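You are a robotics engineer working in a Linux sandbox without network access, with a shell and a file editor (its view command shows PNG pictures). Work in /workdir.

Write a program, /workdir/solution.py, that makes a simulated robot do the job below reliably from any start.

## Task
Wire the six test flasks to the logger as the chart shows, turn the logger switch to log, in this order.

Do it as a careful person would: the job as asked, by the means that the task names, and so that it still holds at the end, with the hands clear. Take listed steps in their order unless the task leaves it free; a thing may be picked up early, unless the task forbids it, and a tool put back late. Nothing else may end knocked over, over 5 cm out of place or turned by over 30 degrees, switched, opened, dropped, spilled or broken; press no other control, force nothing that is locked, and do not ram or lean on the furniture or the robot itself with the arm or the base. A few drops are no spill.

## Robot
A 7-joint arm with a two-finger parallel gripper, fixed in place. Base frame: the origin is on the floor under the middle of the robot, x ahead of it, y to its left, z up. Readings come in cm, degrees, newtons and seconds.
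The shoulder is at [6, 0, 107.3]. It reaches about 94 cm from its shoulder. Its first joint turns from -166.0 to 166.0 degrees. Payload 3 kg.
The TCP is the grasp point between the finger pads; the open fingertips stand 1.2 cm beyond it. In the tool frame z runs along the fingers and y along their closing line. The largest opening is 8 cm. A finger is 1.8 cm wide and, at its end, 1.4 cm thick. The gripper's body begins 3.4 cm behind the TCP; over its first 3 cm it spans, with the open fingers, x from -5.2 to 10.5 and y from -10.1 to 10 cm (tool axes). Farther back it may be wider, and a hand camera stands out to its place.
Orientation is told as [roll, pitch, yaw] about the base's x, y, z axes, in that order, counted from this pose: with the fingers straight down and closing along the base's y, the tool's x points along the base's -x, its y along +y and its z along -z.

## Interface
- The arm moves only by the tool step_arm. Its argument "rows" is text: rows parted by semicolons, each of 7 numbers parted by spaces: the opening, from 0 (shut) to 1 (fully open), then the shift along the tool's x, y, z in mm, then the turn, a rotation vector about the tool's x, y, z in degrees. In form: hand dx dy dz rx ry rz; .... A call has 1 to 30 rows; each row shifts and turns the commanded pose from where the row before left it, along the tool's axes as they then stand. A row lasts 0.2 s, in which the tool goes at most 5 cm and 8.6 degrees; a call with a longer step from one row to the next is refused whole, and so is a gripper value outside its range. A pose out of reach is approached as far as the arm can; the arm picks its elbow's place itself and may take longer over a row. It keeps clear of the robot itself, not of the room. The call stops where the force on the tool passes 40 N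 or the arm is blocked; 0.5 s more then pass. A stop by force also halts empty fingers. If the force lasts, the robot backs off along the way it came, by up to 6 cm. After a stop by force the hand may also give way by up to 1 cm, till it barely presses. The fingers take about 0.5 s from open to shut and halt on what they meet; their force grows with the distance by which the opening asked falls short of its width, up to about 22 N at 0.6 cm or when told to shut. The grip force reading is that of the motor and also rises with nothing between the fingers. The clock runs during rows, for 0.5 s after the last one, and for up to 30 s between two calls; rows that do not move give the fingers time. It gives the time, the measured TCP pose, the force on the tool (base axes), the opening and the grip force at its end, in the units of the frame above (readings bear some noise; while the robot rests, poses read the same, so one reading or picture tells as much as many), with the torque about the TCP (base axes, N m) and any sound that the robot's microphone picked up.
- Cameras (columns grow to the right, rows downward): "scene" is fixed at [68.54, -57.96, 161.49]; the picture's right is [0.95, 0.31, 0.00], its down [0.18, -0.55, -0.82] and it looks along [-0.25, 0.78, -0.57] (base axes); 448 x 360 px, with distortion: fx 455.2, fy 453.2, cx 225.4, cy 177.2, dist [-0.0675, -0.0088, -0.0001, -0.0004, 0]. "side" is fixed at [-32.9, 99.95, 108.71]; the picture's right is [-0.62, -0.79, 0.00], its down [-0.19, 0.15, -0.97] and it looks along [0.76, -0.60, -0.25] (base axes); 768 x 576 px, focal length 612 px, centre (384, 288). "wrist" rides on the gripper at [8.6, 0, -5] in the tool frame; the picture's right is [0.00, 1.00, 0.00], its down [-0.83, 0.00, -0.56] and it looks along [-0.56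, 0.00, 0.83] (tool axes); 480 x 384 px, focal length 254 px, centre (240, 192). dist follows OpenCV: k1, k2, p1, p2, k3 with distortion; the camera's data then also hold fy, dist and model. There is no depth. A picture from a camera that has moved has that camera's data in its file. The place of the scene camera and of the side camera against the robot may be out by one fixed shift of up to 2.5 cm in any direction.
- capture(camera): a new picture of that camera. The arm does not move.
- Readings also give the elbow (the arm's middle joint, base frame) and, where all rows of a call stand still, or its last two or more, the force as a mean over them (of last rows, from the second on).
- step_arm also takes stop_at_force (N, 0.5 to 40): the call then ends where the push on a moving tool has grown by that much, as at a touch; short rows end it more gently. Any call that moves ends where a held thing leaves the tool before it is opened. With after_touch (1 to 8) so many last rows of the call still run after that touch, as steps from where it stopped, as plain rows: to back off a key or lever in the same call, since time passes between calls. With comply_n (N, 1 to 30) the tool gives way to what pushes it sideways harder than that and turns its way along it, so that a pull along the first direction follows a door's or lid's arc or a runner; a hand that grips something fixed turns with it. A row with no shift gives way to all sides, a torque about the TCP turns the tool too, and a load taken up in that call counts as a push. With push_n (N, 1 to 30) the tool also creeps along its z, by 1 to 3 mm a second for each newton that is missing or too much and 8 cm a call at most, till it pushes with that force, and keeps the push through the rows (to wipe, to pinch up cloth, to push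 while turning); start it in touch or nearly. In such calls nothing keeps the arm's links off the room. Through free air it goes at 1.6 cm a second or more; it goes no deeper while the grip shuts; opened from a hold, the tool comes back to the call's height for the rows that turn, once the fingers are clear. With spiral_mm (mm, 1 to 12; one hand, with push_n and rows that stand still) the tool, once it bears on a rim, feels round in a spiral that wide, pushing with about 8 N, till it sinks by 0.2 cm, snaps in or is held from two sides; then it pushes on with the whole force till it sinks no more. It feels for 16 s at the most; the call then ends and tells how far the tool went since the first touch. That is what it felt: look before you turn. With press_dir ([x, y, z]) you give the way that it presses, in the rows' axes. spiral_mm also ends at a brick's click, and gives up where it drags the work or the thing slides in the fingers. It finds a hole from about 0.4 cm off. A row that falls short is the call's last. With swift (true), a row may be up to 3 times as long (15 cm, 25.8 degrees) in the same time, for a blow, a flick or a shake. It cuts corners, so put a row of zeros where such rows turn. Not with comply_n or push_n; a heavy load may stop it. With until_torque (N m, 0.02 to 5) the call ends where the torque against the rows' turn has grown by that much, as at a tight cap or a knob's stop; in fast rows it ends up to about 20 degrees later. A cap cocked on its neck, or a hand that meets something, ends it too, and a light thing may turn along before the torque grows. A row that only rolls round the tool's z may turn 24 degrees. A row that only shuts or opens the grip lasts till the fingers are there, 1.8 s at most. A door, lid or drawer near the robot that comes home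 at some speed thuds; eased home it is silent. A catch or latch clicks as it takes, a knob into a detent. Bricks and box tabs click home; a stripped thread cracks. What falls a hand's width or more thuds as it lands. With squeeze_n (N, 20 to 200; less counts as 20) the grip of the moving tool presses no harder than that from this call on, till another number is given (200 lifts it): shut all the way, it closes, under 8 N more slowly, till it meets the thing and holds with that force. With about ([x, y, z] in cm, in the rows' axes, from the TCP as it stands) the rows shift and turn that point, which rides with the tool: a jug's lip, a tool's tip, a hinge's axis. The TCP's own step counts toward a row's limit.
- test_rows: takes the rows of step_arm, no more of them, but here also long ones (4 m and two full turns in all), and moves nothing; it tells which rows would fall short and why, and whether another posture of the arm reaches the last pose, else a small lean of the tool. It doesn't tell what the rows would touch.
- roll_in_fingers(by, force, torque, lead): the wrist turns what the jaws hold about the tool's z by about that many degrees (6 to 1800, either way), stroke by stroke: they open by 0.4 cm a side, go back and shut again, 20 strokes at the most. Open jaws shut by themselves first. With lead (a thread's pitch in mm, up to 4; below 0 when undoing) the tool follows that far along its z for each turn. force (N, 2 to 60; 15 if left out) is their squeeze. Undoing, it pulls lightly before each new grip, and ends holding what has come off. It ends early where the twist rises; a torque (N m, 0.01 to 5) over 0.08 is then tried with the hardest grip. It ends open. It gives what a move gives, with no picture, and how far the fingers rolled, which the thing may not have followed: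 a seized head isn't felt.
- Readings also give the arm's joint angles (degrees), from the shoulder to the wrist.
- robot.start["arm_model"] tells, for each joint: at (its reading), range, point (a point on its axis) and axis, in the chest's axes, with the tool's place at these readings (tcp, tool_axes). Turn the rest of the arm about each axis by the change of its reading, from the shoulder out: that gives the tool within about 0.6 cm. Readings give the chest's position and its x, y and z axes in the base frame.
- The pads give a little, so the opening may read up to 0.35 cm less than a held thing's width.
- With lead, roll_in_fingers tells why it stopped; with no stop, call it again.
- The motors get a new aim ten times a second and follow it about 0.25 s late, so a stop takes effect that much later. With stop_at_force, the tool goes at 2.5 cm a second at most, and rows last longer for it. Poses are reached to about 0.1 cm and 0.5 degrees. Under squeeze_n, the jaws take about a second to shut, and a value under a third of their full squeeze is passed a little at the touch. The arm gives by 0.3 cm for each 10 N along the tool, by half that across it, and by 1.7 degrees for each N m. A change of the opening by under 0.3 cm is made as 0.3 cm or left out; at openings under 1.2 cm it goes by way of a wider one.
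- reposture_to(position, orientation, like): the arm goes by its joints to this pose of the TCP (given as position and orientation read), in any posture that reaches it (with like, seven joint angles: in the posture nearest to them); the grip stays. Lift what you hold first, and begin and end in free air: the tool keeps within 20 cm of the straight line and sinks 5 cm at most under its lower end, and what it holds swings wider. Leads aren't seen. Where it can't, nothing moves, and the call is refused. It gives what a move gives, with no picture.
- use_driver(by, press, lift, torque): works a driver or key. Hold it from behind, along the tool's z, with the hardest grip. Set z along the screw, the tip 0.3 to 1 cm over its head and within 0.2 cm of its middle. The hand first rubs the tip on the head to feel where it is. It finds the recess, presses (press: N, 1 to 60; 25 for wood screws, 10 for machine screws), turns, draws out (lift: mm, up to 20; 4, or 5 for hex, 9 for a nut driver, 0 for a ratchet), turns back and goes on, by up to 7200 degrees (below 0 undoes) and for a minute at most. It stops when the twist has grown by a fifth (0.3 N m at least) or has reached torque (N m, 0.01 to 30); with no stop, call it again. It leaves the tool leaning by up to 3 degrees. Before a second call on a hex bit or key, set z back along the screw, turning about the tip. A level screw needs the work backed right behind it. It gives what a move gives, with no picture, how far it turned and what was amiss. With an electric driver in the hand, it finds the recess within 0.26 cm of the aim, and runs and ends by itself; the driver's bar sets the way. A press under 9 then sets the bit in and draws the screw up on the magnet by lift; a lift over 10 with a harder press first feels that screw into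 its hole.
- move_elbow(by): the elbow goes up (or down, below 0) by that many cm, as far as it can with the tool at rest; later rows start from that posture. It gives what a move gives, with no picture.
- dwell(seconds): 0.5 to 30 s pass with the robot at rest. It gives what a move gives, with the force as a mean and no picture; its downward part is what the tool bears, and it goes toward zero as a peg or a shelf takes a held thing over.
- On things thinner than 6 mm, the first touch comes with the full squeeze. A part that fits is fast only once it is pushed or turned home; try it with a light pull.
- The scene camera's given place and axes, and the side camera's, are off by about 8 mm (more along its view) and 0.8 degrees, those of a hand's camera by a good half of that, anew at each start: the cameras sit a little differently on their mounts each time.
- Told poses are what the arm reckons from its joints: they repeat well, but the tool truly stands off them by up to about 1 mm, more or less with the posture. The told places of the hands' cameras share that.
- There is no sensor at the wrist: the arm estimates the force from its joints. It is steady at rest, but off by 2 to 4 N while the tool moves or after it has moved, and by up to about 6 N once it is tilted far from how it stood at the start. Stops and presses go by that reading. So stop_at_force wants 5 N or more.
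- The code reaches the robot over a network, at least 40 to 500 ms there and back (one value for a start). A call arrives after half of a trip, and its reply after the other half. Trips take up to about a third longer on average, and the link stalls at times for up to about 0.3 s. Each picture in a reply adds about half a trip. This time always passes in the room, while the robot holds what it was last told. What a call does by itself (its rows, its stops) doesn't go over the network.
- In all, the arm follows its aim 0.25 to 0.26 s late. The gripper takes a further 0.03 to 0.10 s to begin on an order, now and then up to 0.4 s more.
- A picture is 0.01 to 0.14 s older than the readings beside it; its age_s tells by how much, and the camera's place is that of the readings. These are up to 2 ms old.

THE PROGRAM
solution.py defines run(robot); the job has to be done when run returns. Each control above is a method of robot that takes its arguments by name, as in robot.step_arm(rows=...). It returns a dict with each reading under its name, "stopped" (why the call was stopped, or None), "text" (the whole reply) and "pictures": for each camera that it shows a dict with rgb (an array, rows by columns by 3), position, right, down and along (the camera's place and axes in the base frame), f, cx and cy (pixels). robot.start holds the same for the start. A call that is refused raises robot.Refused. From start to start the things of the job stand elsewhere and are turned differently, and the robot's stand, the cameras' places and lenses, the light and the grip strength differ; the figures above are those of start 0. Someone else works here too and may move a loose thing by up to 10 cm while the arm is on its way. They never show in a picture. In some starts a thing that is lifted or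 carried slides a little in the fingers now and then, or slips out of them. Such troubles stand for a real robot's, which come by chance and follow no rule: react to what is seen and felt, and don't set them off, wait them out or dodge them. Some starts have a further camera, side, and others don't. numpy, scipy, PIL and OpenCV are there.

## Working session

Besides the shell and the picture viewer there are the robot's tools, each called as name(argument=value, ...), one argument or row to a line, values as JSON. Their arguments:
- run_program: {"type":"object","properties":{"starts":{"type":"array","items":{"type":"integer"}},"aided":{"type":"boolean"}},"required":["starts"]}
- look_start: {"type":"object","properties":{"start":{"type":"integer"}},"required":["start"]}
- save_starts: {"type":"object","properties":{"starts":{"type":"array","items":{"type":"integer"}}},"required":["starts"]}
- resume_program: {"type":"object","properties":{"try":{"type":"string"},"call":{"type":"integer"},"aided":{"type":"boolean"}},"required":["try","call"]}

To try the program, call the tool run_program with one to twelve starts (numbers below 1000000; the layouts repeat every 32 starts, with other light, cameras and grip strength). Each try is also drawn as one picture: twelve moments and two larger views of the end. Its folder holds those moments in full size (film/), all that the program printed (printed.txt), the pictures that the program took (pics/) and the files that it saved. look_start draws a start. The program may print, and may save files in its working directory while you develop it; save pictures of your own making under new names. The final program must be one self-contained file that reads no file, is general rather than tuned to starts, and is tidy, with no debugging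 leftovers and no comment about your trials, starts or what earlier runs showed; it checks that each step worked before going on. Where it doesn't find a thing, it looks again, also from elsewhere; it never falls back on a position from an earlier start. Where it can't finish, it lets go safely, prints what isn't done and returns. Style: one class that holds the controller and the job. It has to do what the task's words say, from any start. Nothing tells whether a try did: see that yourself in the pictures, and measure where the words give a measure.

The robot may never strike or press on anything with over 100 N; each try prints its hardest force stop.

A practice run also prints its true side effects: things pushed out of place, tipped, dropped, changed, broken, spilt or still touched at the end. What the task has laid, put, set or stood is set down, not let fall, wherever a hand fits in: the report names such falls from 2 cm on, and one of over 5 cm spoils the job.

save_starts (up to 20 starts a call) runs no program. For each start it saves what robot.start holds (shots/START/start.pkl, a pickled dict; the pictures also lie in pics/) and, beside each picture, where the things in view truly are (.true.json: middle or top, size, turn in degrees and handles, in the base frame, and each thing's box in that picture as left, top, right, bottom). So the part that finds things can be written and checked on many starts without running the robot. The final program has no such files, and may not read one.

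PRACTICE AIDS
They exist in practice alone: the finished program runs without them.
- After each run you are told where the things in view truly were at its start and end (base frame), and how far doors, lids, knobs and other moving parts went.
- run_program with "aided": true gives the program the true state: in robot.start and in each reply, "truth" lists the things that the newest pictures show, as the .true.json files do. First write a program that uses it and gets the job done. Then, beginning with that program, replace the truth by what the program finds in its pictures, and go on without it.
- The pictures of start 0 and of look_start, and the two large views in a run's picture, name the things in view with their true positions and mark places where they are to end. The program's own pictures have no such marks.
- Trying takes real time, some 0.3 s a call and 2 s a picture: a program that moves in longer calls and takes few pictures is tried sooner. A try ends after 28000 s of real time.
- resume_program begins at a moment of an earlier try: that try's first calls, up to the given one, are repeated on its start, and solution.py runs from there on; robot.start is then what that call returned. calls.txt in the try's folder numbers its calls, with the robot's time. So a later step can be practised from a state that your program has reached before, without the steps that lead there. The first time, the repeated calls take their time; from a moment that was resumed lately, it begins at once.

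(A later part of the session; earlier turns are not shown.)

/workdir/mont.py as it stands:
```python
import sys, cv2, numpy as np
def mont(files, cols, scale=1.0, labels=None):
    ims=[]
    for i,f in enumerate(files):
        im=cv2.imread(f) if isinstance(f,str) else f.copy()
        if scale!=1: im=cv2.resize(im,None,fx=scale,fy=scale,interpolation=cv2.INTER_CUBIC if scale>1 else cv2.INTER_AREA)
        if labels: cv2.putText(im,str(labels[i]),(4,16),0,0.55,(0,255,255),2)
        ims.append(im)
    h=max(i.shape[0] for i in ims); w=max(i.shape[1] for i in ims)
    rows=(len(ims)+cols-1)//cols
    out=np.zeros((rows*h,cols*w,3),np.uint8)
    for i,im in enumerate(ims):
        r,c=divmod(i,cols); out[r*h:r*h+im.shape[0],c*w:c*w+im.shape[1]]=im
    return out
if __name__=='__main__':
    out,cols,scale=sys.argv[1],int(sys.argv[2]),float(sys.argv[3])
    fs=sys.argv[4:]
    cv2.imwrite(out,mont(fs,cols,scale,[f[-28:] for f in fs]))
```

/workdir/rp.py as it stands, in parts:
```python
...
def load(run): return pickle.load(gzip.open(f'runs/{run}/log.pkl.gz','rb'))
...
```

```bash
cd /workdir && cat src/30_rig.py src/35_chart.py
```

```text
    # ---------------------------------------------------------------- finding the rig

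    def set_rig(self, pose):
        self.origin, self.axes = np.array(pose[:3], float), turn('z', pose[3])

    def rig_pose(self):
        return np.r_[self.origin, np.degrees(np.arctan2(self.axes[1, 0], self.axes[0, 0]))]

    def guess_rig(self, views):
        """The rig's pose, to a few cm: where its blue, light, dark and wooden parts fit best."""
        flasks, corners = self.FLASKS[:, 1], [-41, -33, -24, -16, 16, 24, 33, 41]
        parts = [(0, 2.0, np.r_[grid([-2.5], range(-40, 41, 5), [0]), grid([-1.2], range(-10, 11, 5), [0])]),
                 (0, 1.0, grid([-12, -20], range(-40, 41, 10), [0])),
                 (0, 0.5, grid([1, 6], [-44, 44], [0])),
                 (1, 2.0, np.r_[grid([1.5, 10.5], [-11.5, -6, 0, 6, 11.5], [8.2]),
                                grid([0], [-11.5, -4, 4, 11.5], [1.5])]),
                 (1, 1.0, grid([3], flasks, [8.5])),
                 (2, 2.0, np.r_[grid([1.2, 3.5], flasks, [17]), grid([2], flasks, [14])]),
                 (2, 0.4, grid([6], [0], [9.5])),
                 (3, 1.0, grid([-0.8], corners, [0.8]))]
        points = np.vstack([p for _, _, p in parts])
        kinds = np.concatenate([[kind] * len(p) for kind, _, p in parts])
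        weights = np.concatenate([[weight / len(p)] * len(p) for _, weight, p in parts])

        def materials(view, blur):
            log = np.log(view.rgb + 4)
            cold, level = log[..., 2] - log[..., 0], log.mean(2) - np.median(log.mean(2))
            return cv2.GaussianBlur(np.dstack([
                ramp(cold, 0.05, 0.2) * ramp(level, -1, -0.7),
                ramp(level, 0.1, 0.4) * ramp(np.abs(cold + 0.1), 0.45, 0.3),
                ramp(level, -0.25, -0.55) * ramp(np.abs(cold), 0.5, 0.35),
                ramp(cold, -0.4, -0.6)]), (0, 0), blur)

        def score(poses, maps):
            cos, sin = np.cos(np.radians(poses[:, 3:])), np.sin(np.radians(poses[:, 3:]))
            placed = poses[:, None, :3] + np.stack([cos * points[:, 0] - sin * points[:, 1],
                                                    sin * points[:, 0] + cos * points[:, 1],
                                                    0 * cos + points[:, 2]], -1)
            total = 0
            for view, found in zip(views, maps):
                uv = self.project(view, (placed - self.origin) @ self.axes)
                seen = self.inside(view, uv)
                pixel = np.rint(uv * seen[..., None]).astype(int)
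                total = total + ((found[pixel[..., 1], pixel[..., 0], kinds] - 0.4) * seen) @ weights
            return total

        ahead, aside, yaw = grid(np.arange(45, 96, 2.5), np.arange(-35, 36, 2.5), np.arange(-90, 91, 4)).T
        cos, sin = np.cos(np.radians(yaw)), np.sin(np.radians(yaw))
        poses = np.c_[ahead * cos - aside * sin, ahead * sin + aside * cos, 0 * yaw + self.BENCH_HEIGHT, yaw]
        maps = [materials(view, 3) for view in views]
        scores = np.concatenate([score(part, maps) for part in np.array_split(poses, 12)])
        poses = poses[np.argsort(-scores)[:30]]
        maps, random = [materials(view, 1.2) for view in views], np.random.default_rng(0)
        for spread in (1.5, 1, 0.7, 0.5, 0.3):
            near = np.repeat(poses, 30, 0) + random.normal(size=(900, 4)) * spread * [1, 1, 0, 1.5]
            poses = np.vstack([poses, near])
            poses = poses[np.argsort(-score(poses, maps))[:30]]
        return poses[:10].mean(0)

    @staticmethod
    def dot_map(view, radius):
        """How much darker each spot of this radius is than all of its surroundings."""
        smooth = cv2.GaussianBlur(view.grey, (0, 0), max(0.35 * radius, 0.5))
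        reach = 1.7 * radius + 1.2
        rows, columns = np.mgrid[-int(reach) - 1:int(reach) + 2, -int(reach) - 1:int(reach) + 2]
        around = cv2.erode(smooth, (np.abs(np.hypot(rows, columns) - reach) < 0.6).astype(np.uint8))
        return (around - smooth) / (around + 8)

    @staticmethod
    def dot_centre(view, uv, radius):
        """The middle of a dark spot to a fraction of a pixel."""
        reach = int(1.6 * radius + 2)
        rows, columns = np.mgrid[-reach:reach + 1, -reach:reach + 1]
        offsets = np.dstack([columns, rows]).astype(float)
        for _ in range(4):
            patch = sample(view.grey, uv + offsets)
            dark = np.maximum(0.5 * (np.percentile(patch, 60) + patch.min()) + 2 - patch, 0)
            dark *= np.hypot(rows, columns) < 1.5 * radius + 1
            uv = uv + np.tensordot(dark, offsets, 2) / max(dark.sum(), 1e-6)
        return uv

    def find_channels(self, view, slack):
        """Pixel places of the logger's six sockets, sought within slack cm of where they are believed to be."""
        radius = 0.25 * self.pixels_per_cm(view, self.CHANNELS.mean(0))
        dots = self.dot_map(view, radius)
        rows, columns = np.nonzero((dots > 0.06) & (dots >= cv2.dilate(dots, np.ones((5, 5), np.uint8))))
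        uv, strength = np.c_[columns, rows].astype(float), dots[rows, columns]
        places = self.on_plane(view, uv, 2, self.CHANNELS[0, 2])
        ends = [np.flatnonzero(np.linalg.norm(places - end, axis=1) < slack) for end in self.CHANNELS[[0, -1]]]
        best, best_score = None, 0
        for first in ends[0]:
            for last in ends[1]:
                if abs(np.linalg.norm(places[first] - places[last]) - 20) > 2:
                    continue
                gaps = np.linalg.norm(np.linspace(places[first], places[last], 6)[:, None] - places, axis=2)
                chosen = gaps.argmin(1)
                score = np.sum(strength[chosen] * ramp(gaps.min(1), 0.6, 0.1))
                if gaps.min(1).max() < 0.4 and score > best_score:
                    best, best_score = chosen, score
        return None if best is None else np.array([self.dot_centre(view, uv[k], radius) for k in best])

    def pad_edges(self, view):
        """Points on the edges between the dark pads and the light fingers, in the rig frame, each
        with a point just beside it on the light side."""
        points = []
        for side in (-1, 1):
            points += [(0.84, side * (view.width / 2 + 0.795), z) for z in np.linspace(-0.4, 0.7, 12)]
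            points += [(x, side * (view.width / 2 + 0.675), -0.55) for x in np.linspace(-0.65, 0.65, 12)]
        points = np.array(points)
        ways = np.tile(np.repeat([[0, 0, 0.1], [0.1, 0, 0]], 12, 0), (2, 1))
        place, axes = self.tool_of(view)
        points, ways = place + points @ axes.T, ways @ axes.T
        along = self.project(view, points + ways) - self.project(view, points)
        normals = along[:, ::-1] * [1, -1] / np.linalg.norm(along, axis=1, keepdims=True)
        return points, normals * (np.sign(normals[:, 0]) * np.repeat([-1, 1], 24))[:, None]

    def find_pads(self, view):
        """Where the pads' edges lie in a picture: pixel places and the edges' normals."""
        points, normals = self.pad_edges(view)
        log = cv2.GaussianBlur(np.log(view.grey + 8), (0, 0), 0.8)
        best = np.zeros(3)
        for steps in (np.arange(-1.3, 1.31, 0.1), np.arange(-0.1, 0.11, 0.025)):
            shifts = best + grid(steps, steps, steps)
            uv = self.project(view, points + shifts[:, None])
            contrast = np.minimum(sample(log, uv + 2 * normals) - sample(log, uv - 2 * normals), 0.7)
            best = shifts[contrast.sum(1).argmax()]
        uv, across = self.project(view, points + best), np.arange(-4, 4.1, 0.25)
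        slope = np.gradient(sample(view.grey, uv[:, None] + across[:, None] * normals[:, None]), axis=1)
        slope = np.maximum(slope - 0.3 * slope.max(1, keepdims=True), 0) + 1e-9
        return uv + normals * (slope @ across / slope.sum(1))[:, None], normals

    def adjust(self, sightings, pads):
        """Fits the rig's pose and the wrist camera's mounting error to all that was seen."""
        def misfit(values):
            self.set_rig(values[:4])
            self.mount = values[4:]
            parts = [(self.project(view, self.CHANNELS) - uv).ravel() for view, uv in sightings]
            for view, (uv, normals) in pads:
                parts.append(((self.project(view, self.pad_edges(view)[0]) - uv) * normals).sum(1))
            return np.concatenate(parts + [self.mount * 0.4, [0.1 * (values[2] - self.BENCH_HEIGHT)]])

        fit = least_squares(misfit, np.r_[self.rig_pose(), self.mount], loss='soft_l1', f_scale=0.5)
        return np.sqrt(np.mean(misfit(fit.x) ** 2))

    def find_rig(self):
        """Locates the rig and calibrates the wrist camera on the logger's sockets and the finger pads."""
        views = [self.view(self.robot.start['pictures'][name], name == 'wrist') for name in ('scene', 'wrist')]
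        stations = [((-12, 0, 22), 0, 20), ((-8, 0, 13), 0, 18), ((-9, 6, 17), -20, 8),
                    ((-9, -6, 17), 20, 8), ((-6, 0, 21), 0, 8)]
        self.grip(8)
        for attempt in range(4):
            self.set_rig(self.guess_rig(views))
            sightings, pads = [], []
            for place, yaw, tilt in stations:
                back = [-2 * attempt, 3 * (attempt % 2), attempt] if not sightings else np.zeros(3)
                self.move((np.add(place, back), self.hand(yaw, tilt)))
                view = self.look()
                uv = self.find_channels(view, 2 if sightings else 8)
                if uv is not None:
                    sightings.append((view, uv))
                    if len(pads) < 3:
                        pads.append((view, self.find_pads(view)))
                    error = self.adjust(sightings, pads)
                elif not sightings:
                    break
            if len(sightings) >= 3 and error < 1:
                return sightings
            self.mount = np.zeros(6)
            self.move(((-25, 10 * (-1) ** attempt, 38), self.hand()))
            views = [self.look('scene'), self.look()]
        raise Stuck('the logger was not found')


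    # ---------------------------------------------------------------- reading the chart

    @staticmethod
    def glyph(patch):
        """The largest dark mark that lies whole in a patch, cut out and brought to one size."""
        dark = (np.percentile(patch, 75) - patch) / (np.percentile(patch, 75) - patch.min() + 1e-6)
        labels, _ = ndimage.label(dark > 0.4)
        sizes = np.bincount(labels.ravel())
        sizes[np.r_[0, labels[0], labels[-1], labels[:, 0], labels[:, -1]]] = 0
        if sizes.max() < 30:
            return np.zeros(300)
        box = ndimage.find_objects(labels)[sizes.argmax() - 1]
        mark = cv2.GaussianBlur(cv2.resize(np.clip(dark[box], 0, 1), (15, 20), interpolation=cv2.INTER_AREA), (0, 0), 0.8)
        return (mark - mark.mean()).ravel() / (mark.std() * 300 ** 0.5 + 1e-9)

    def label(self, view, socket, light):
        """The glyph that is printed above a socket."""
        ups, sides = np.mgrid[3.2:0.4:-0.05, 1.6:-1.6:-0.05]
        patch = sample(view.grey, self.project(view, socket + np.dstack([0 * ups, sides, ups])))
        return self.glyph(-patch if light else patch)

    def swatches(self, view):
        """The chart's coloured bars by name: each one's middle and its length along the row, in pixels."""
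        rgb = cv2.GaussianBlur(view.rgb, (0, 0), 0.7)
        ink = rgb / (cv2.morphologyEx(rgb, cv2.MORPH_CLOSE, np.ones((25, 5))) + 1)
        labels, _ = ndimage.label(ndimage.binary_opening(np.ptp(ink, axis=2) > 0.2, np.ones((5, 5))))
        bars = []
        for k in 1 + np.flatnonzero(np.bincount(labels.ravel())[1:] > 250):
            pixels = np.argwhere(labels == k)[:, ::-1]
            spreads, ways = np.linalg.eigh(np.cov(pixels.T))
            width, length = np.sqrt(12 * spreads)
            if 4 < length / width < 10 and len(pixels) > 0.9 * width * length and abs(ways[0, 1]) > 0.9:
                bars.append((pixels.mean(0), -length * ways[:, 1] * np.sign(ways[0, 1]), np.median(ink[labels == k], 0)))
        names = [name for name in self.COLOURS if name != 'white']
        if len(bars) < len(names):
            return {}
        seen = np.array([colour for _, _, colour in bars])
        known = np.array([self.COLOURS[name] for name in names]) / self.COLOURS['white']
        likeness = (known / np.linalg.norm(known, axis=1)[:, None]) @ (seen / np.linalg.norm(seen, axis=1)[:, None]).T
        return {names[i]: bars[k][:2] for i, k in zip(*linear_sum_assignment(-likeness))}

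    def match_rows(self, view, letters, digits):
        """Reads the chart in one picture. Gives each colour's flask and channel, or None if unsure."""
        bars = self.swatches(view)
        if not bars:
            return None
        middles = np.array(sorted((middle for middle, _ in bars.values()), key=lambda middle: middle[1]))
        gaps = np.linalg.norm(np.diff(middles, axis=0), axis=1)
        up, widest = np.median(np.diff(middles, axis=0), 0), gaps.argmax()
        blanks = [middles[0] - up, middles[-1] + up] if gaps.max() < 1.5 * gaps.min() else [middles[widest:widest + 2].mean(0)]
        ups, sides = np.mgrid[0.75:-0.75:-0.025, -0.5:0.5:0.01]
        for blank in blanks:
            rows = {**bars, 'white': (blank, np.mean([way for _, way in bars.values()], 0))}
            orders = []
            for labels, column in ((letters, self.CHART_COLUMNS[0]), (digits, self.CHART_COLUMNS[1])):
                marks = [self.glyph(sample(view.grey, middle + (column + sides[..., None]) * way + ups[..., None] * up))
                         for middle, way in rows.values()]
                likeness = np.array(marks) @ np.array(labels).T
                order = linear_sum_assignment(-likeness)[1]
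                print(likeness[range(6), order].round(2), (likeness[range(6), order] - np.sort(likeness * (1 - np.eye(6)[order]), 1)[:, -1]).round(2))
                if np.sum((likeness.argmax(1) == order) & (likeness.max(1) > 0.6)) >= 5:
                    orders.append(order)
            if len(orders) == 2:
                return {name: (flask, channel) for name, flask, channel in zip(rows, *orders)}
        return None
```

```bash
cd /workdir && cat src/40_plugs.py src/45_held.py src/dev.py
```

```text
    # ---------------------------------------------------------------- seeing plugs and cables

    def learn_bench(self, view):
        """Takes the bench's colour, against which all other colours are judged."""
        uv = self.project(view, grid(np.arange(-22, -2, 0.5), np.arange(-25, 25, 0.5), [0]))
        self.bench = np.median(sample(view.rgb, uv[self.inside(view, uv)]), 0)

    def paint(self, view):
        """Adds maps to a view: how much of each pixel has each lead's colour, and how much is black.
        A pixel is taken for a blend of one colour with the bench's, in more or less light."""
        def features(rgb, oddness):
            log = np.log(rgb + 25)
            return np.c_[log - 0.8 * log.mean(1, keepdims=True), oddness]

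        tints = np.array([*self.COLOURS.values(), self.BLACK])
        kind, share, light = grid(range(len(tints)), np.linspace(0, 1, 11), np.linspace(-1.1, 0.3, 15)).T
        plain, tinted = (np.minimum((self.bench + 2) * tint * np.exp(light)[:, None] - 2, 255)
                         for tint in (1, tints[kind.astype(int)]))
        blends = plain + (tinted - plain) * share[:, None]
        pixels = cv2.GaussianBlur(view.rgb, (0, 0), 0.7).reshape(-1, 3)
        oddness = np.maximum(-0.06 * light, 0.25 * light)
        nearest = cKDTree(features(blends, oddness)).query(features(pixels, 0 * pixels[:, 0]))[1]
        kind, share = (values[nearest].reshape(view.grey.shape) for values in (kind, share))
        votes = [cv2.GaussianBlur(share ** 2 * (kind == k), (0, 0), 0.9) for k in range(len(tints))]
        kind, share = np.argmax(votes, 0), np.float32(ramp(share, 0.25, 0.75))
        *maps, view.black = (share * (kind == k) for k in range(len(tints)))
        view.colour = dict(zip(self.COLOURS, maps))
        return view

    def outline(self, view, centres, axes):
        """Pixel places, outward normals and weights along the outlines of plug bodies in several poses."""
        half = self.PLUG - self.PLUG_ROUNDING
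        signs = np.array([np.roll([0, first, second], k) for k, count in enumerate((7, 3, 3))
                          for first in (-1, 1) for second in (-1, 1) for _ in range(count)])
        spread = np.concatenate([np.tile(np.linspace(-1, 1, 2 * count + 1)[1::2], 4) for count in (7, 3, 3)])
        ways = 1 - np.abs(signs)
        points = centres[:, None] + np.einsum('nij,kj->nki', axes, (signs + ways * spread[:, None]) * half)
        uv = self.project(view, points)
        along = self.project(view, points + 0.1 * np.einsum('nij,kj->nki', axes, ways)) - uv
        length = np.linalg.norm(along, axis=2) + 1e-9
        normals = along[..., ::-1] * [1, -1] / length[..., None]
        normals *= np.sign(((uv - self.project(view, centres)[:, None]) * normals).sum(2, keepdims=True))
        eye = np.einsum('ni,nij->nj', self.camera(view)[0] - centres, axes)
        on_outline = (signs * eye[:, None] > half).sum(2) == 1
        uv = uv + normals * self.PLUG_ROUNDING * self.pixels_per_cm(view, centres[0])
        return uv, normals, on_outline * length * self.inside(view, uv, 1)

    def plug_scores(self, view, colour, poses, reach):
        """How well plugs in these poses (x, y, z, yaw, pitch, roll) fit the edges of a colour."""
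        uv, normals, weights = self.outline(view, poses[:, :3], self.plug_axes(poses))
        found = view.colour[colour]
        contrast = sum(sample(found, uv - k * reach * normals) - sample(found, uv + k * reach * normals)
                       for k in (0.4, 1))
        return (contrast * weights).sum(1) / (2 * weights.sum(1) + 1e-9)

    @staticmethod
    def plug_axes(poses):
        return Rotation.from_euler('ZYX', poses[..., 3:] * [1, -1, 1], degrees=True).as_matrix()

    def fit_plug(self, view, colour, pose, spread):
        """The plug pose near a given one that fits best, and its score; spread is how far to search."""
        random, scale = np.random.default_rng(0), self.pixels_per_cm(view, pose[:3])
        poses = np.array([pose], float)
        for shrink in (1, 0.5, 0.25, 0.12, 0.06, 0.03):
            tried = poses[random.integers(len(poses), size=260)]
            poses = np.vstack([poses, tried + random.uniform(-1, 1, tried.shape) * spread * shrink])
            scores = self.plug_scores(view, colour, poses, max(0.45 * shrink * scale, 1.8))
            poses = poses[np.argsort(-scores)[:6]]
        return poses[0], scores.max()

    def open_bench(self, view, points):
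        """Which points are over the bench, beside the rig, and in plain sight of the camera."""
        on_rig = np.all((points[..., None, :] > self.SOLIDS[:, 0] - 0.2) & (points[..., None, :] < self.SOLIDS[:, 1] + 0.2), -1)
        return (~on_rig.any(-1) & (points[..., 0] > self.EDGE) & ((points[..., 0] < 0) | (np.abs(points[..., 1]) > 42))
                & self.inside(view, self.project(view, points), 2) & ~self.hidden(view, points))

    def loose_plugs(self, view, colours):
        """The plugs of some colours that lie on the bench in a picture."""
        xs, ys = np.arange(self.EDGE, 8, 0.2), np.arange(-56, 56, 0.2)
        cells = grid(xs, ys, [self.PLUG[2]]).reshape(len(xs), len(ys), 3)
        uv, usable, plugs = self.project(view, cells), self.open_bench(view, cells), []
        for colour in colours:
            blobs = cv2.GaussianBlur(sample(view.colour[colour], uv) * usable, (0, 0), 3.2)
            peaks = (blobs > 0.3) & (blobs >= cv2.dilate(blobs, np.ones((9, 9))))
            found = [self.read_plug(view, colour, np.r_[centre, 0, 0, 0], 90)
                     for centre in cells[peaks][np.argsort(-blobs[peaks])[:6]]]
            for plug in sorted(filter(None, found), key=lambda plug: -plug.score):
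                if all(np.linalg.norm(plug.pose[:3] - other.pose[:3]) > 1.2 for other in plugs):
                    plugs.append(plug)
        return plugs

    def read_plug(self, view, colour, pose, swing):
        """The plug that lies near a pose, turned by swing at most, or None. Its black sleeve and its
        cable tell the tail from the pin."""
        pose, score = self.fit_plug(view, colour, pose, np.array([0.8, 0.8, 0, swing, 0, 0]))
        way, tails = self.plug_axes(pose)[:, 0], []
        for sense in (1, -1):
            sleeve, cable = (self.project(view, pose[:3] - sense * np.outer(along, way))
                             for along in ([2.0, 2.2, 2.4], [3.0, 3.3, 3.6]))
            tails.append(ramp(sample(view.grey, sleeve) / self.bench.mean(), 0.95, 0.6).mean()
                         + sample(view.colour[colour], cable).mean())
        pose[3] = wrap(pose[3] + 180 * np.argmax(tails))
        body = self.project(view, pose[:3] + grid([-1.1, -0.4, 0.4, 1.1], [-0.4, 0.4], [0.2]) @ self.plug_axes(pose).T)
        filled = sample(view.colour[colour], body).mean()
        whole = self.inside(view, self.project(view, pose[:3] + np.outer([-2.6, 2.6], way)), 4).all()
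        if whole and score > 0.4 and filled > 0.5 and max(tails) > 0.6:
            return SimpleNamespace(colour=colour, pose=pose, score=score, tails=tails, filled=filled)
        return None

    def hidden(self, view, points):
        """Which points lie behind the fingers in a wrist picture."""
        if not view.on_hand:
            return np.zeros(points.shape[:-1], bool)
        (place, axes), eye = self.tool_of(view), self.camera(view)[0]
        eye, local = (eye - place) @ axes, (points - place) @ axes
        reach = (eye[0] - 1.0) / np.maximum(eye[0] - local[..., 0], 1e-3)
        _, aside, along = np.moveaxis(eye + (local - eye) * reach[..., None], -1, 0)
        flare = np.maximum(-along, 0) * 0.9
        return (reach < 1) & (along < 1.7) & (np.abs(np.abs(aside) - view.width / 2 - 0.55 - flare / 2) < 1.1 + flare / 2)

    def held_edges(self, view, poses):
        """Pixel places and normals of the edges of a plug that is seen from behind and above: the front of
        its top, its flanks, its lower rear corners and the root of its sleeve."""
        (long, wide, high), points = self.PLUG - self.PLUG_ROUNDING, []
        points += [(long, y, high, 0, 1, 0, 1) for y in np.linspace(-0.35, 0.35, 7)]
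        for y in (-wide, wide):
            points += [(x, y, high, 1, 0, 0, 1) for x in (-1.2, -0.8, -0.2)]
            points += [(-long, y, z, 0, 0, 1, 1) for z in (-0.35, -0.1, 0.15, 0.4)]
            points += [(-long, y, -high, 0, 1, np.sign(y) * 0.6, 1)]
        points += [(-self.PLUG[0], self.SLEEVE * np.sin(a), self.SLEEVE * np.cos(a), 0, np.cos(a), -np.sin(a), 0)
                   for a in np.linspace(-1.2, 1.2, 7)]
        points, axes = np.array(points), self.plug_axes(poses).transpose(0, 2, 1)
        places = poses[:, None, :3] + points[:, :3] @ axes
        uv = self.project(view, places)
        along = self.project(view, places + 0.05 * points[:, 3:6] @ axes) - uv
        normals = along[..., ::-1] * [1, -1] / np.linalg.norm(along, axis=2, keepdims=True)
        normals *= np.sign(((uv - self.project(view, poses[:, None, :3])) * normals).sum(2, keepdims=True))
        place, camera_axes = self.camera(view)
        scale = view.focal[0] / ((places - place) @ camera_axes[:, 2])
        return uv + normals * (self.PLUG_ROUNDING * points[:, 6] * scale)[..., None], normals

    def fit_held(self, view, pose):
        """The pose of the plug between the fingers, sought near the one it is believed to have."""
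        def contrast(poses, reach):
            uv, normals = self.held_edges(view, poses)
            step = sample(image, uv + reach * normals) - sample(image, uv - reach * normals)
            return np.sqrt(np.linalg.norm(step, axis=2) / 40).mean(1) - 0.01 * np.linalg.norm((poses - pose) / spread, axis=1)

        image = cv2.GaussianBlur(view.rgb - 0.6 * view.grey[..., None], (0, 0), 0.6)
        spread = np.array([0.5, 0.1, 0.3, 0.5, 10, 1])
        random, poses = np.random.default_rng(0), np.array([pose], float)
        for shrink, count, reach in ((2, 4000, 2.5), (0.5, 1500, 1.8), (0.25, 800, 1.2), (0.1, 400, 1), (0.04, 300, 1)):
            tried = poses[random.integers(len(poses), size=count)]
            poses = np.vstack([poses, tried + random.uniform(-1, 1, tried.shape) * spread * shrink * [1, 1, 1, 0, 1, 0]])
            scores = contrast(poses, reach)
            poses = poses[np.argsort(-scores)[:count // 80]]
        return poses[0], scores.max()


class Recorder:
    """Development only: records every call and reply."""
    def __init__(self, robot):
        self._r = robot; self.start = robot.start; self.Refused = robot.Refused; self.log = []
    def __getattr__(self, name):
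        def call(**k):
            try:
                r = getattr(self._r, name)(**k)
            except self._r.Refused as e:
                self.log.append((name, k, ('refused', str(e)))); raise
            self.log.append((name, k, r))
            if r.get('stopped'): dbg('   [stop #%d]' % len(self.log), r['stopped'][:70])
            return r
        return call
    def save(self):
        import pickle, gzip
        with gzip.open('log.pkl.gz', 'wb', compresslevel=1) as f:
            pickle.dump((self.start, self.log), f)


_DBG = []
def dbg(*a):
    if not _DBG: _DBG.append(open('dbg.txt', 'w'))
    print(*[np.round(x, 2) if isinstance(x, (np.ndarray, float)) else x for x in a], file=_DBG[0], flush=True)
```

```bash
cd /workdir && cat src/main_first.py src/main_survey.py rp.py show.py
```

```text
CHART = {'red': (0, 1), 'yellow': (1, 2), 'green': (2, 0), 'blue': (3, 5), 'white': (4, 3), 'orange': (5, 4)}

def one(w, plug, socket):
    tilt = 12
    def grasp(pose, tilt, station=-0.5):
        return np.r_[(pose[:3] + station * w.plug_axes(pose)[:, 0])[:2], w.GRIP_Z], w.hand(pose[3], tilt)
    place, axes = grasp(plug.pose, 12)
    if w.headroom(place, axes) < 0.3 or w.stretch(socket + [-2, 0, 1.2], w.hand(0, 12)) > w.REACH: tilt = 20
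    station = -0.5 if w.headroom(*grasp(plug.pose, tilt)) > 0.3 else -1.0
    place, axes = grasp(plug.pose, tilt, station)
    dbg('--', plug.colour, plug.pose, 'tilt', tilt, 'room', w.headroom(place, axes), 'to', socket)
    if w.headroom(place, axes) < 0: return False
    w.opening = 2.4
    w.move((place + [-1, 0, 9], axes), (place + [-0.5, 0, 5], axes), settle=True)
    v = w.paint(w.look())
    p = w.read_plug(v, plug.colour, plug.pose, 12)
    if p is None: dbg('gone'); return False
    dbg('hover', len(w.robot.log), p.pose - plug.pose, p.score)
    place, axes = grasp(p.pose, tilt, station)
    w.move((place + [0, 0, 2.2], axes))
    ok = w.move((place, axes), step=0.5, stop_at_force=8)
    width = w.grip(0)
    dbg('grip', ok, width, w.tool()[0] - place)
    w.look()
    if not 1.0 < width < 1.45:
        w.grip(2.4); w.move((place + [-1, 0, 9], axes)); return False
    H = w.hand(0, tilt); off = np.array([-1.5 + station, 0, w.GRIP_Z - 0.65])
    stand = socket + off + [-4, 0, 0]
    up = np.r_[min(place[0], -7), place[1], 6]
    way = [(place + [-0.3, 0, 2], axes), (up, axes)]
    if socket[2] < 10: way.append((stand + [-0.5, 0, 3], H))
    w.move(*way, (stand, H), step=3, settle=True)
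    w.look(); dbg('stand', len(w.robot.log), w.reading['grip_width'], w.tool()[0] - stand, w.reading['joint angles'])
    w.move((socket + off + [-2.0, 0, 0], H), settle=True)
    ok = w.move((socket + off + [0.6, 0, 0], H), step=0.3, stop_at_force=20)
    dbg('push', ok, w.tool()[0] - socket - off, w.reading['force'], w.reading.get('heard'), w.reading['grip_width'])
    w.look()
    w.grip(2.2)
    t = w.tool()[0]
    w.move((t + [-0.3, 0, 2.5], H), (t + [-2, 0, 6], H), settle=True)
    w.look()
    return True

def run(robot):
    rec = Recorder(robot)
    try:
        w = Wirer(rec); w.find_rig()
        for y, jobs in ((0, [(c, w.CHANNELS[k]) for c, (f, k) in CHART.items()]),
                        (33, [(c, w.FLASKS[CHART[c][0]]) for c in ('green', 'yellow', 'red')]),
                        (-33, [(c, w.FLASKS[CHART[c][0]]) for c in ('blue', 'white', 'orange')])):
            for _ in range(len(jobs) + 2):
                if not jobs: break
                w.opening = 8
                w.move((np.r_[-12, w.tool()[0][1], 24], w.hand(0, 0)), ((-18, y, 24), w.hand(0, -8)), settle=True)
                v = w.look()
                if y == 0: w.learn_bench(v)
                plugs = w.loose_plugs(w.paint(v), w.COLOURS)
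                dbg('survey', len(rec.log), ' '.join('%s(%.1f,%.1f,%.0f)%.2f' % (p.colour[:2], *p.pose[[0, 1, 3]], p.score) for p in plugs))
                opts = []
                for k, (c, s) in enumerate(jobs):
                    own = [p for p in plugs if p.colour == c and (y == 0 or abs(p.pose[1]) > 15) and not (p.pose[0] > -2 and abs(p.pose[1]) < 13)]
                    if own:
                        p = min(own, key=lambda p: abs(p.pose[1] - y)); opts.append((-p.pose[0] if y == 0 else k, k, p))
                if not opts: break
                _, k, p = min(opts, key=lambda o: o[0])
                one(w, p, jobs[k][1]); jobs.pop(k)
        for y in (-33, 0, 33):
            w.opening = 8; w.move(((-18, w.tool()[0][1], 26), w.hand(0, -8)), ((-18, y, 26), w.hand(0, -8)), settle=True); w.look()
    finally:
        rec.save()

def run(robot):
    rec = Recorder(robot)
    try:
        w = Wirer(rec)
        w.find_rig()
        for p, t in (((-8, 28.5, 23), 14), ((-8, -28.5, 23), 14), ((-2, 0, 42), 26), ((-15, 0, 24), -14)):
            if t == -14: w.move(((-10, 0, 30), w.hand(0, 0)))
            ok = w.move((p, w.hand(0, t)), settle=True); w.look()
            dbg(p, ok, (w.tool()[0] - p), w.stretch(np.array(p), w.hand(0, t)), w.reading['joint angles'])
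    finally:
        rec.save()
import pickle,gzip,numpy as np,cv2
from types import SimpleNamespace
from core import *
from mont import mont
def load(run): return pickle.load(gzip.open(f'runs/{run}/log.pkl.gz','rb'))
class End(BaseException): pass
class Replay:
    class Refused(Exception): pass
    def __init__(s,run): s.start,s.log=load(run); s.i=0
    def __getattr__(s,name):
        def call(**k):
            if s.i>=len(s.log): raise End('end of log')
            n,kk,r=s.log[s.i]
            if n!=name: raise End(f'diverged at {s.i}: {name} vs {n}')
            s.i+=1
            if isinstance(r,tuple): raise s.Refused(r[1])
            return r
        return call
def views(run,w=None):
    start,log=load(run); w=w or Wirer(SimpleNamespace(start=start)); out=[]
    for i,(n,k,r) in enumerate(log):
        if isinstance(r,tuple): continue
        if n=='capture':
            v=w.view(r['pictures'][k['camera']]); v.on_hand=k['camera']=='wrist'; v.call=i+1; v.truth=r.get('truth'); out.append(v)
        else: w.reading=r
    return w,out
def calibrated(run):
    r=Replay(run); w=Wirer(r); w.sightings=w.find_rig(); n=r.i
    w,vs=views(run,w)
    return w,[v for v in vs if v.call>n]
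def truth_plugs(s,w):
    import json
    seen={}
    for c in ['scene','wrist','side']:
        for th in json.load(open(f'shots/{s%32}/pics/000_{c}.true.json'))['things']:
            if 'plug' in th['name']: seen[tuple(th['centre'])]=(th['name'].split()[0],(np.array(th['centre'])-w.origin)@w.axes,wrap(th['yaw']+90-w.rig_pose()[3]))
    return list(seen.values())
def bgr(v): return np.ascontiguousarray(np.clip(v.rgb[...,::-1],0,255).astype(np.uint8))
PAL={'red':(0,0,255),'orange':(0,140,255),'yellow':(0,255,255),'green':(0,200,0),'blue':(255,60,0),'white':(255,255,255)}
def painted(v):
    im=np.full(v.rgb.shape,70.)*(1-v.black[...,None])
    for c,m in v.colour.items(): im=im*(1-m[...,None])+m[...,None]*np.array(PAL[c])
    return np.clip(im,0,255).astype(np.uint8)
def draw_plug(im,w,v,pose,col=(255,0,255),k=1):
    pose=np.array(pose,float)[None]; A=w.plug_axes(pose)
    uv,n,wt=w.outline(v,pose[:,:3],A)
    for p,q in zip(uv[0],wt[0]):
        if q>0: cv2.circle(im,tuple(np.rint(((p+.5)*k-.5)*16).astype(int)),8 if k<2 else 16,col,-1,cv2.LINE_AA,4)
    a,b=w.project(v,pose[0,:3]+np.outer([1.5,3],A[0,:,0]))
    cv2.line(im,tuple(np.rint(((a+.5)*k-.5)*16).astype(int)),tuple(np.rint(((b+.5)*k-.5)*16).astype(int)),col,1,cv2.LINE_AA,4)
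import sys
from rp import *
# show.py out cols scale crop(x0,y0,x1,y1|-) run:call,call ...
out,cols,k,crop=sys.argv[1],int(sys.argv[2]),float(sys.argv[3]),sys.argv[4]
ims=[];labs=[]
for a in sys.argv[5:]:
    run,calls=a.split(':'); _,log=load(run)
    for c in calls.split(','):
        c=int(c)
        while log[c-1][0]!='capture': c+=1
        im=np.asarray(list(log[c-1][2]['pictures'].values())[0]['rgb'],np.uint8)[...,::-1]
        if crop!='-':
            x0,y0,x1,y1=map(int,crop.split(',')); im=im[y0:y1,x0:x1]
        ims.append(np.ascontiguousarray(im)); labs.append(run.split('start')[1]+':%d'%c)
cv2.imwrite(out,mont(ims,cols,k,labs))
```

View /workdir/start0/pics/000_side.png

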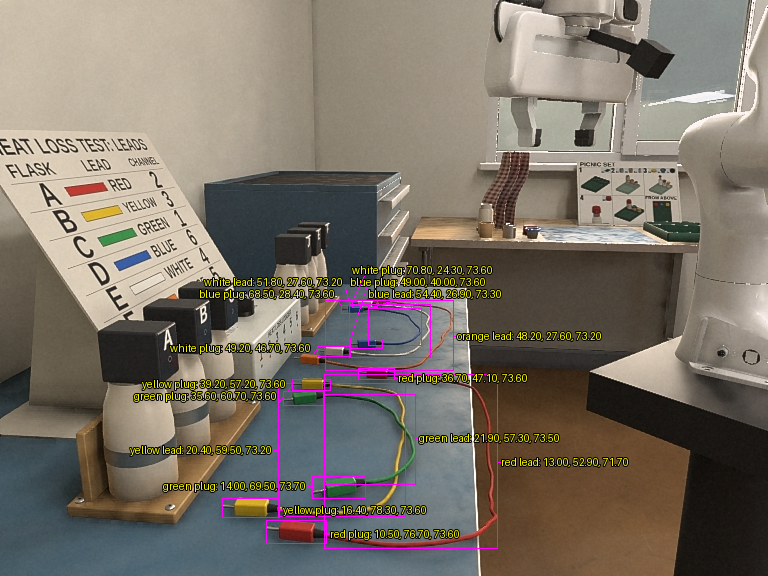

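```bash
cd /workdir && ls runs/008_start7 runs/008_start0 && cat runs/008_start7/dbg.txt | cut -c1-220 | head -70; cat t11.py; ls shots | head -3; ls v | head -50
```

```text
runs/008_start0:
calls.txt
dbg.txt
film
film.png
log.pkl.gz
pics
printed.txt
solution.py

runs/008_start7:
calls.txt
dbg.txt
film
film.png
log.pkl.gz
pics
printed.txt
solution.py
survey 13 re(-9.8,1.4,9)0.82 or(-18.9,-0.1,5)0.54 ye(-6.6,8.2,2)0.79 gr(-15.2,9.3,-17)0.81 bl(-3.3,-12.0,-13)0.65 wh(-8.1,-7.2,1)0.80
-- blue [ -3.27 -11.97   0.65 -13.15   0.     0.  ] tilt 20 room 0.53 to [  0.   -10.     3.93]
hover 15 [ 0.2  -0.07  0.   -1.91  0.    0.  ] 0.59
grip True 1.22 [ 0.04 -0.05  0.03]
stand 21 1.22 [-0.01 -0.05  0.  ] [0.7, 28.9, -2.9, 141.2, -11.3, -10.2, 9.7]
   [stop #23] stopped in row 9: the force on the tool changed by as much as was aske
push False [0.03 0.06 0.01] [-2.1, -0.5, 2.4] snap 1.22
survey 29 re(-9.7,1.3,8)0.82 or(-18.8,-0.2,6)0.57 ye(-6.6,8.2,2)0.78 gr(-15.2,9.4,-16)0.81 wh(-8.0,-7.3,2)0.81
-- yellow [-6.61  8.2   0.65  2.09  0.    0.  ] tilt 12 room 2.86 to [0.   2.   3.93]
hover 31 [0.2  0.09 0.   1.17 0.   0.  ] 0.63
grip True 1.22 [-0.03  0.    0.  ]
stand 37 1.22 [-0.08  0.03 -0.02] [5.8, 29.2, 3.3, 132.9, -29.8, 6.9, 37.8]
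   [stop #39] stopped in row 6: the force on the tool changed by as much as was aske
push False [-1.29  0.    0.06] [0.0, -0.2, 2.6] None 1.22
survey 45 re(-9.7,1.4,10)0.79 or(-18.9,-0.2,2)0.54 ye(-1.5,2.3,-6)0.61 gr(-11.1,6.6,-3)0.82 wh(-8.1,-7.2,2)0.81
-- white [-8.1  -7.22  0.65  1.9   0.    0.  ] tilt 12 room 4.35 to [ 0.   -2.    3.93]
hover 47 [ 0.09  0.04  0.   -2.09  0.    0.  ] 0.72
grip True 1.22 [-0.05 -0.   -0.04]
stand 53 1.22 [-0.02 -0.03 -0.07] [6.1, 28.5, 0.0, 135.3, -18.5, 4.4, 24.6]
   [stop #55] stopped in row 9: the force on the tool changed by as much as was aske
push False [-0.06  0.03  0.05] [-2.7, 0.7, 2.2] snap 1.22
survey 61 re(-9.7,1.4,13)0.78 or(-18.9,-0.2,6)0.55 ye(-1.4,2.3,-6)0.61 gr(-11.1,6.5,-3)0.82
-- red [-9.71  1.38  0.65 12.5   0.    0.  ] tilt 12 room 5.73 to [0.   6.   3.93]
hover 63 [ 0.11  0.08  0.   -3.32  0.    0.  ] 0.63
grip True 1.22 [-0.03 -0.    0.04]
stand 69 1.22 [0.01 0.02 0.09] [17.1, 29.8, -2.0, 131.6, -17.5, 7.4, 32.6]
   [stop #71] stopped in row 6: the force on the tool changed by as much as was aske
push False [-1.29  0.03 -0.02] [-1.8, 0.6, 3.3] None 1.22
survey 77 re(-3.4,5.8,10)0.78 or(-18.9,-0.2,0)0.60 ye(-1.5,2.3,-7)0.60 gr(-11.1,6.6,-3)0.82
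-- green [-11.12   6.56   0.65  -2.66   0.     0.  ] tilt 12 room 7.36 to [ 0.   10.    3.93]
hover 79 [ 0.11  0.03  0.   -0.38  0.    0.  ] 0.65
grip True 1.22 [0.01 0.01 0.01]
stand 85 1.22 [ 0.02  0.   -0.03] [17.2, 31.2, 1.1, 128.3, -25.6, 9.9, 43.2]
   [stop #87] stopped in row 9: the force on the tool changed by as much as was aske
push False [-0.04  0.03  0.04] [-3.2, -1.4, 3.0] snap 1.22
survey 93 re(-3.3,5.9,7)0.79 or(-18.8,-0.2,2)0.62 ye(-1.5,2.3,-8)0.59
-- orange [-18.83  -0.22   0.65   2.31   0.     0.  ] tilt 12 room 13.77 to [ 0.   -6.    3.93]
hover 95 [ 0.27  0.03  0.   -6.26  0.    0.  ] 0.47
grip True 1.22 [-0.01 -0.02  0.03]
stand 101 1.22 [-0.04 -0.02 -0.04] [-10.4, 28.9, 9.2, 134.5, -36.2, 6.3, 32.9]
   [stop #103] stopped in row 6: the force on the tool changed by as much as was aske
push False [-1.2   0.   -0.03] [-1.8, 1.0, 3.0] None 1.22
survey 109 re(-15.4,40.5,8)0.82 re(-3.5,6.0,0)0.72 ye(-7.8,38.9,22)0.78 ye(-1.5,0.3,-17)0.48 gr(-10.8,31.4,8)0.84 gr(0.8,7.3,3)0.55
-- green [-10.82  31.43   0.65   7.67   0.     0.  ] tilt 12 room 6.24 to [-0.05 20.   14.95]
hover 111 [ 0.15  0.06  0.   -0.11  0.    0.  ] 0.65
grip True 1.22 [ 0.05  0.03 -0.03]
stand 117 1.22 [ 0.04  0.02 -0.06] [-1.7, 25.1, 31.8, 120.4, -36.0, 32.1, 56.3]
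push True [0.06 0.02 0.  ] [-18.0, -4.8, 4.4] snap 1.22
survey 125 re(-15.4,40.4,8)0.83 re(-3.4,5.9,4)0.70 ye(-7.7,38.9,21)0.77 gr(0.9,7.3,1)0.57
-- yellow [-7.73 38.92  0.65 21.25  0.    0.  ] tilt 12 room 3.47 to [-0.05 28.5  14.95]
hover 127 [0.07 0.09 0.   1.26 0.   0.  ] 0.62
grip True 1.22 [0.08 0.04 0.01]
stand 133 1.22 [-0.    0.05 -0.01] [9.7, 31.4, 29.0, 109.3, -36.1, 38.1, 61.9]
   [stop #135] stopped in row 9: the force on the tool changed by as much as was aske
push False [0.05 0.02 0.  ] [-3.0, -0.9, 3.5] snap 1.22
survey 141 re(-15.4,40.4,8)0.82 re(-3.5,5.9,5)0.72 ye(-3.0,1.1,-13)0.74 ye(-1.6,26.6,166)0.47 gr(0.8,7.3,-2)0.56
-- red [-15.4   40.43   0.65   7.9    0.     0.  ] tilt 12 room 10.2 to [-0.05 37.   14.95]
hover 143 [0.14 0.08 0.   0.17 0.   0.  ] 0.68
grip True 1.22 [ 0.08  0.08 -0.06]
stand 149 1.22 [0.04 0.07 0.  ] [21.0, 39.2, 25.6, 95.1, -34.8, 44.4, 64.4]
   [stop #151] stopped in row 9: the force on the tool changed by as much as was aske
push False [0.06 0.06 0.01] [-3.9, -1.0, 4.0] snap 1.22
survey 157 or(-17.3,-39.6,2)0.76 or(-3.4,-6.2,-1)0.69 bl(-8.7,-34.0,-15)0.78 wh(-7.8,-38.2,-21)0.75
-- blue [ -8.67 -34.04   0.65 -15.47   0.     0.  ] tilt 12 room 4.46 to [ -0.05 -20.    14.95]
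hover 159 [ 0.12 -0.03  0.    0.31  0.    0.  ] 0.65
grip True 1.22 [-0.    0.03  0.01]
stand 165 1.22 [0.04 0.01 0.12] [-21.9, 11.8, 10.7, 137.9, 0.9, 18.8, -12.3]
   [stop #167] stopped in row 6: the force on the tool changed by as much as was aske
push False [-1.26 -0.02 -0.05] [0.3, -0.8, 1.6] None 1.22
survey 173 or(-17.3,-39.6,2)0.78 or(-3.5,-6.2,1)0.69 bl(-3.3,-22.6,66)0.77 bl(0.7,-7.5,5)0.52 wh(-7.9,-38.2,-17)0.72
from rp import *
ims=[]
for s in (0,3,4,5,9,22):
    w,vs=calibrated(f'009_start{s}'); w.learn_bench(vs[3])
    P=[]
    og=w.glyph
    def g(p):
        r=og(p); P.append(np.hstack([cv2.resize(cv2.normalize(p,None,0,255,cv2.NORM_MINMAX).astype(np.uint8),(40,40))])); return r
    w.glyph=g
    L=[w.label(vs[k//3],f,True) for k,f in enumerate(w.FLASKS)]
    Dg=[w.label(w.sightings[1][0],c,False) for c in w.CHANNELS]
    print(s,w.match_rows(vs[2],L,Dg))
    ims.append(np.hstack((P+[P[0]*0]*24)[:24]))
cv2.imwrite('v/a.png',cv2.resize(np.vstack(ims),None,fx=1.4,fy=1.4))
0
1
10
a.png
b.png
c.png
knob.png
```

```bash
cd /workdir && python3 show.py v/a.png 3 0.8 - 009_start22:13,15,17 009_start3:13,15,17
```

```text
(no output)
```

View /workdir/v/a.png

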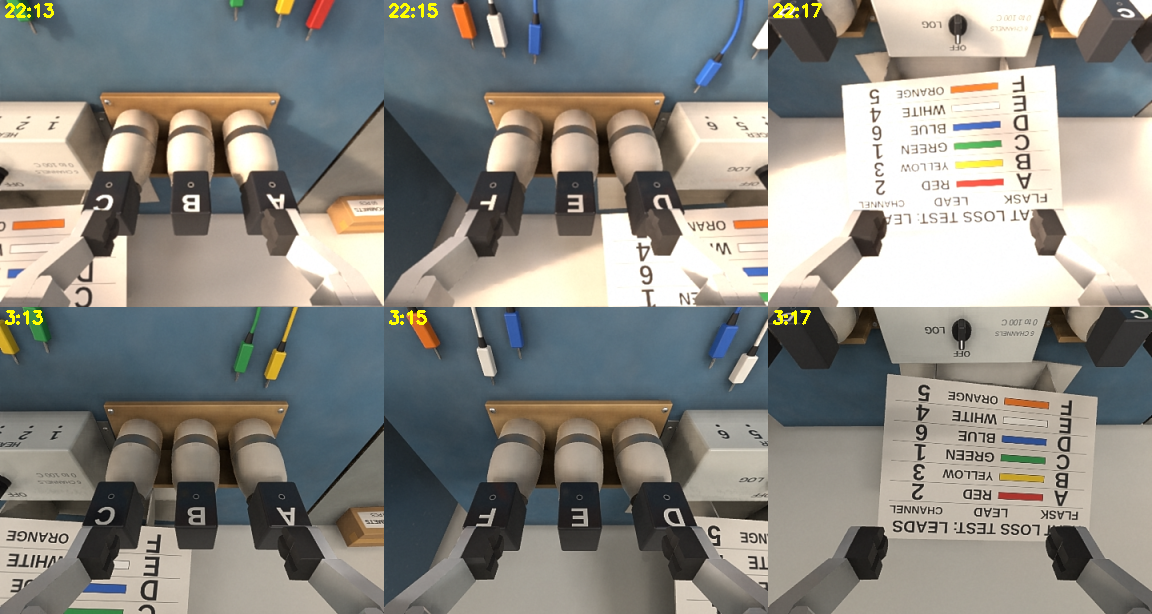

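```bash
cd /workdir && python3 -c "
from rp import *
_,log=load('005_start29')
print([(i+1) for i,l in enumerate(log) if l[0]=='capture'])
"; python3 show.py v/a.png 4 0.85 - 005_start29:16 005_start2:16 005_start0:16 005_start6:16 005_start12:16 005_start13:16 005_start18:16 005_start23:16 005_start30:16 005_start9:16 005_start16:16 005_start22:16
```

```text
[3, 5, 7, 9, 11, 13, 15, 17, 19, 22]
```

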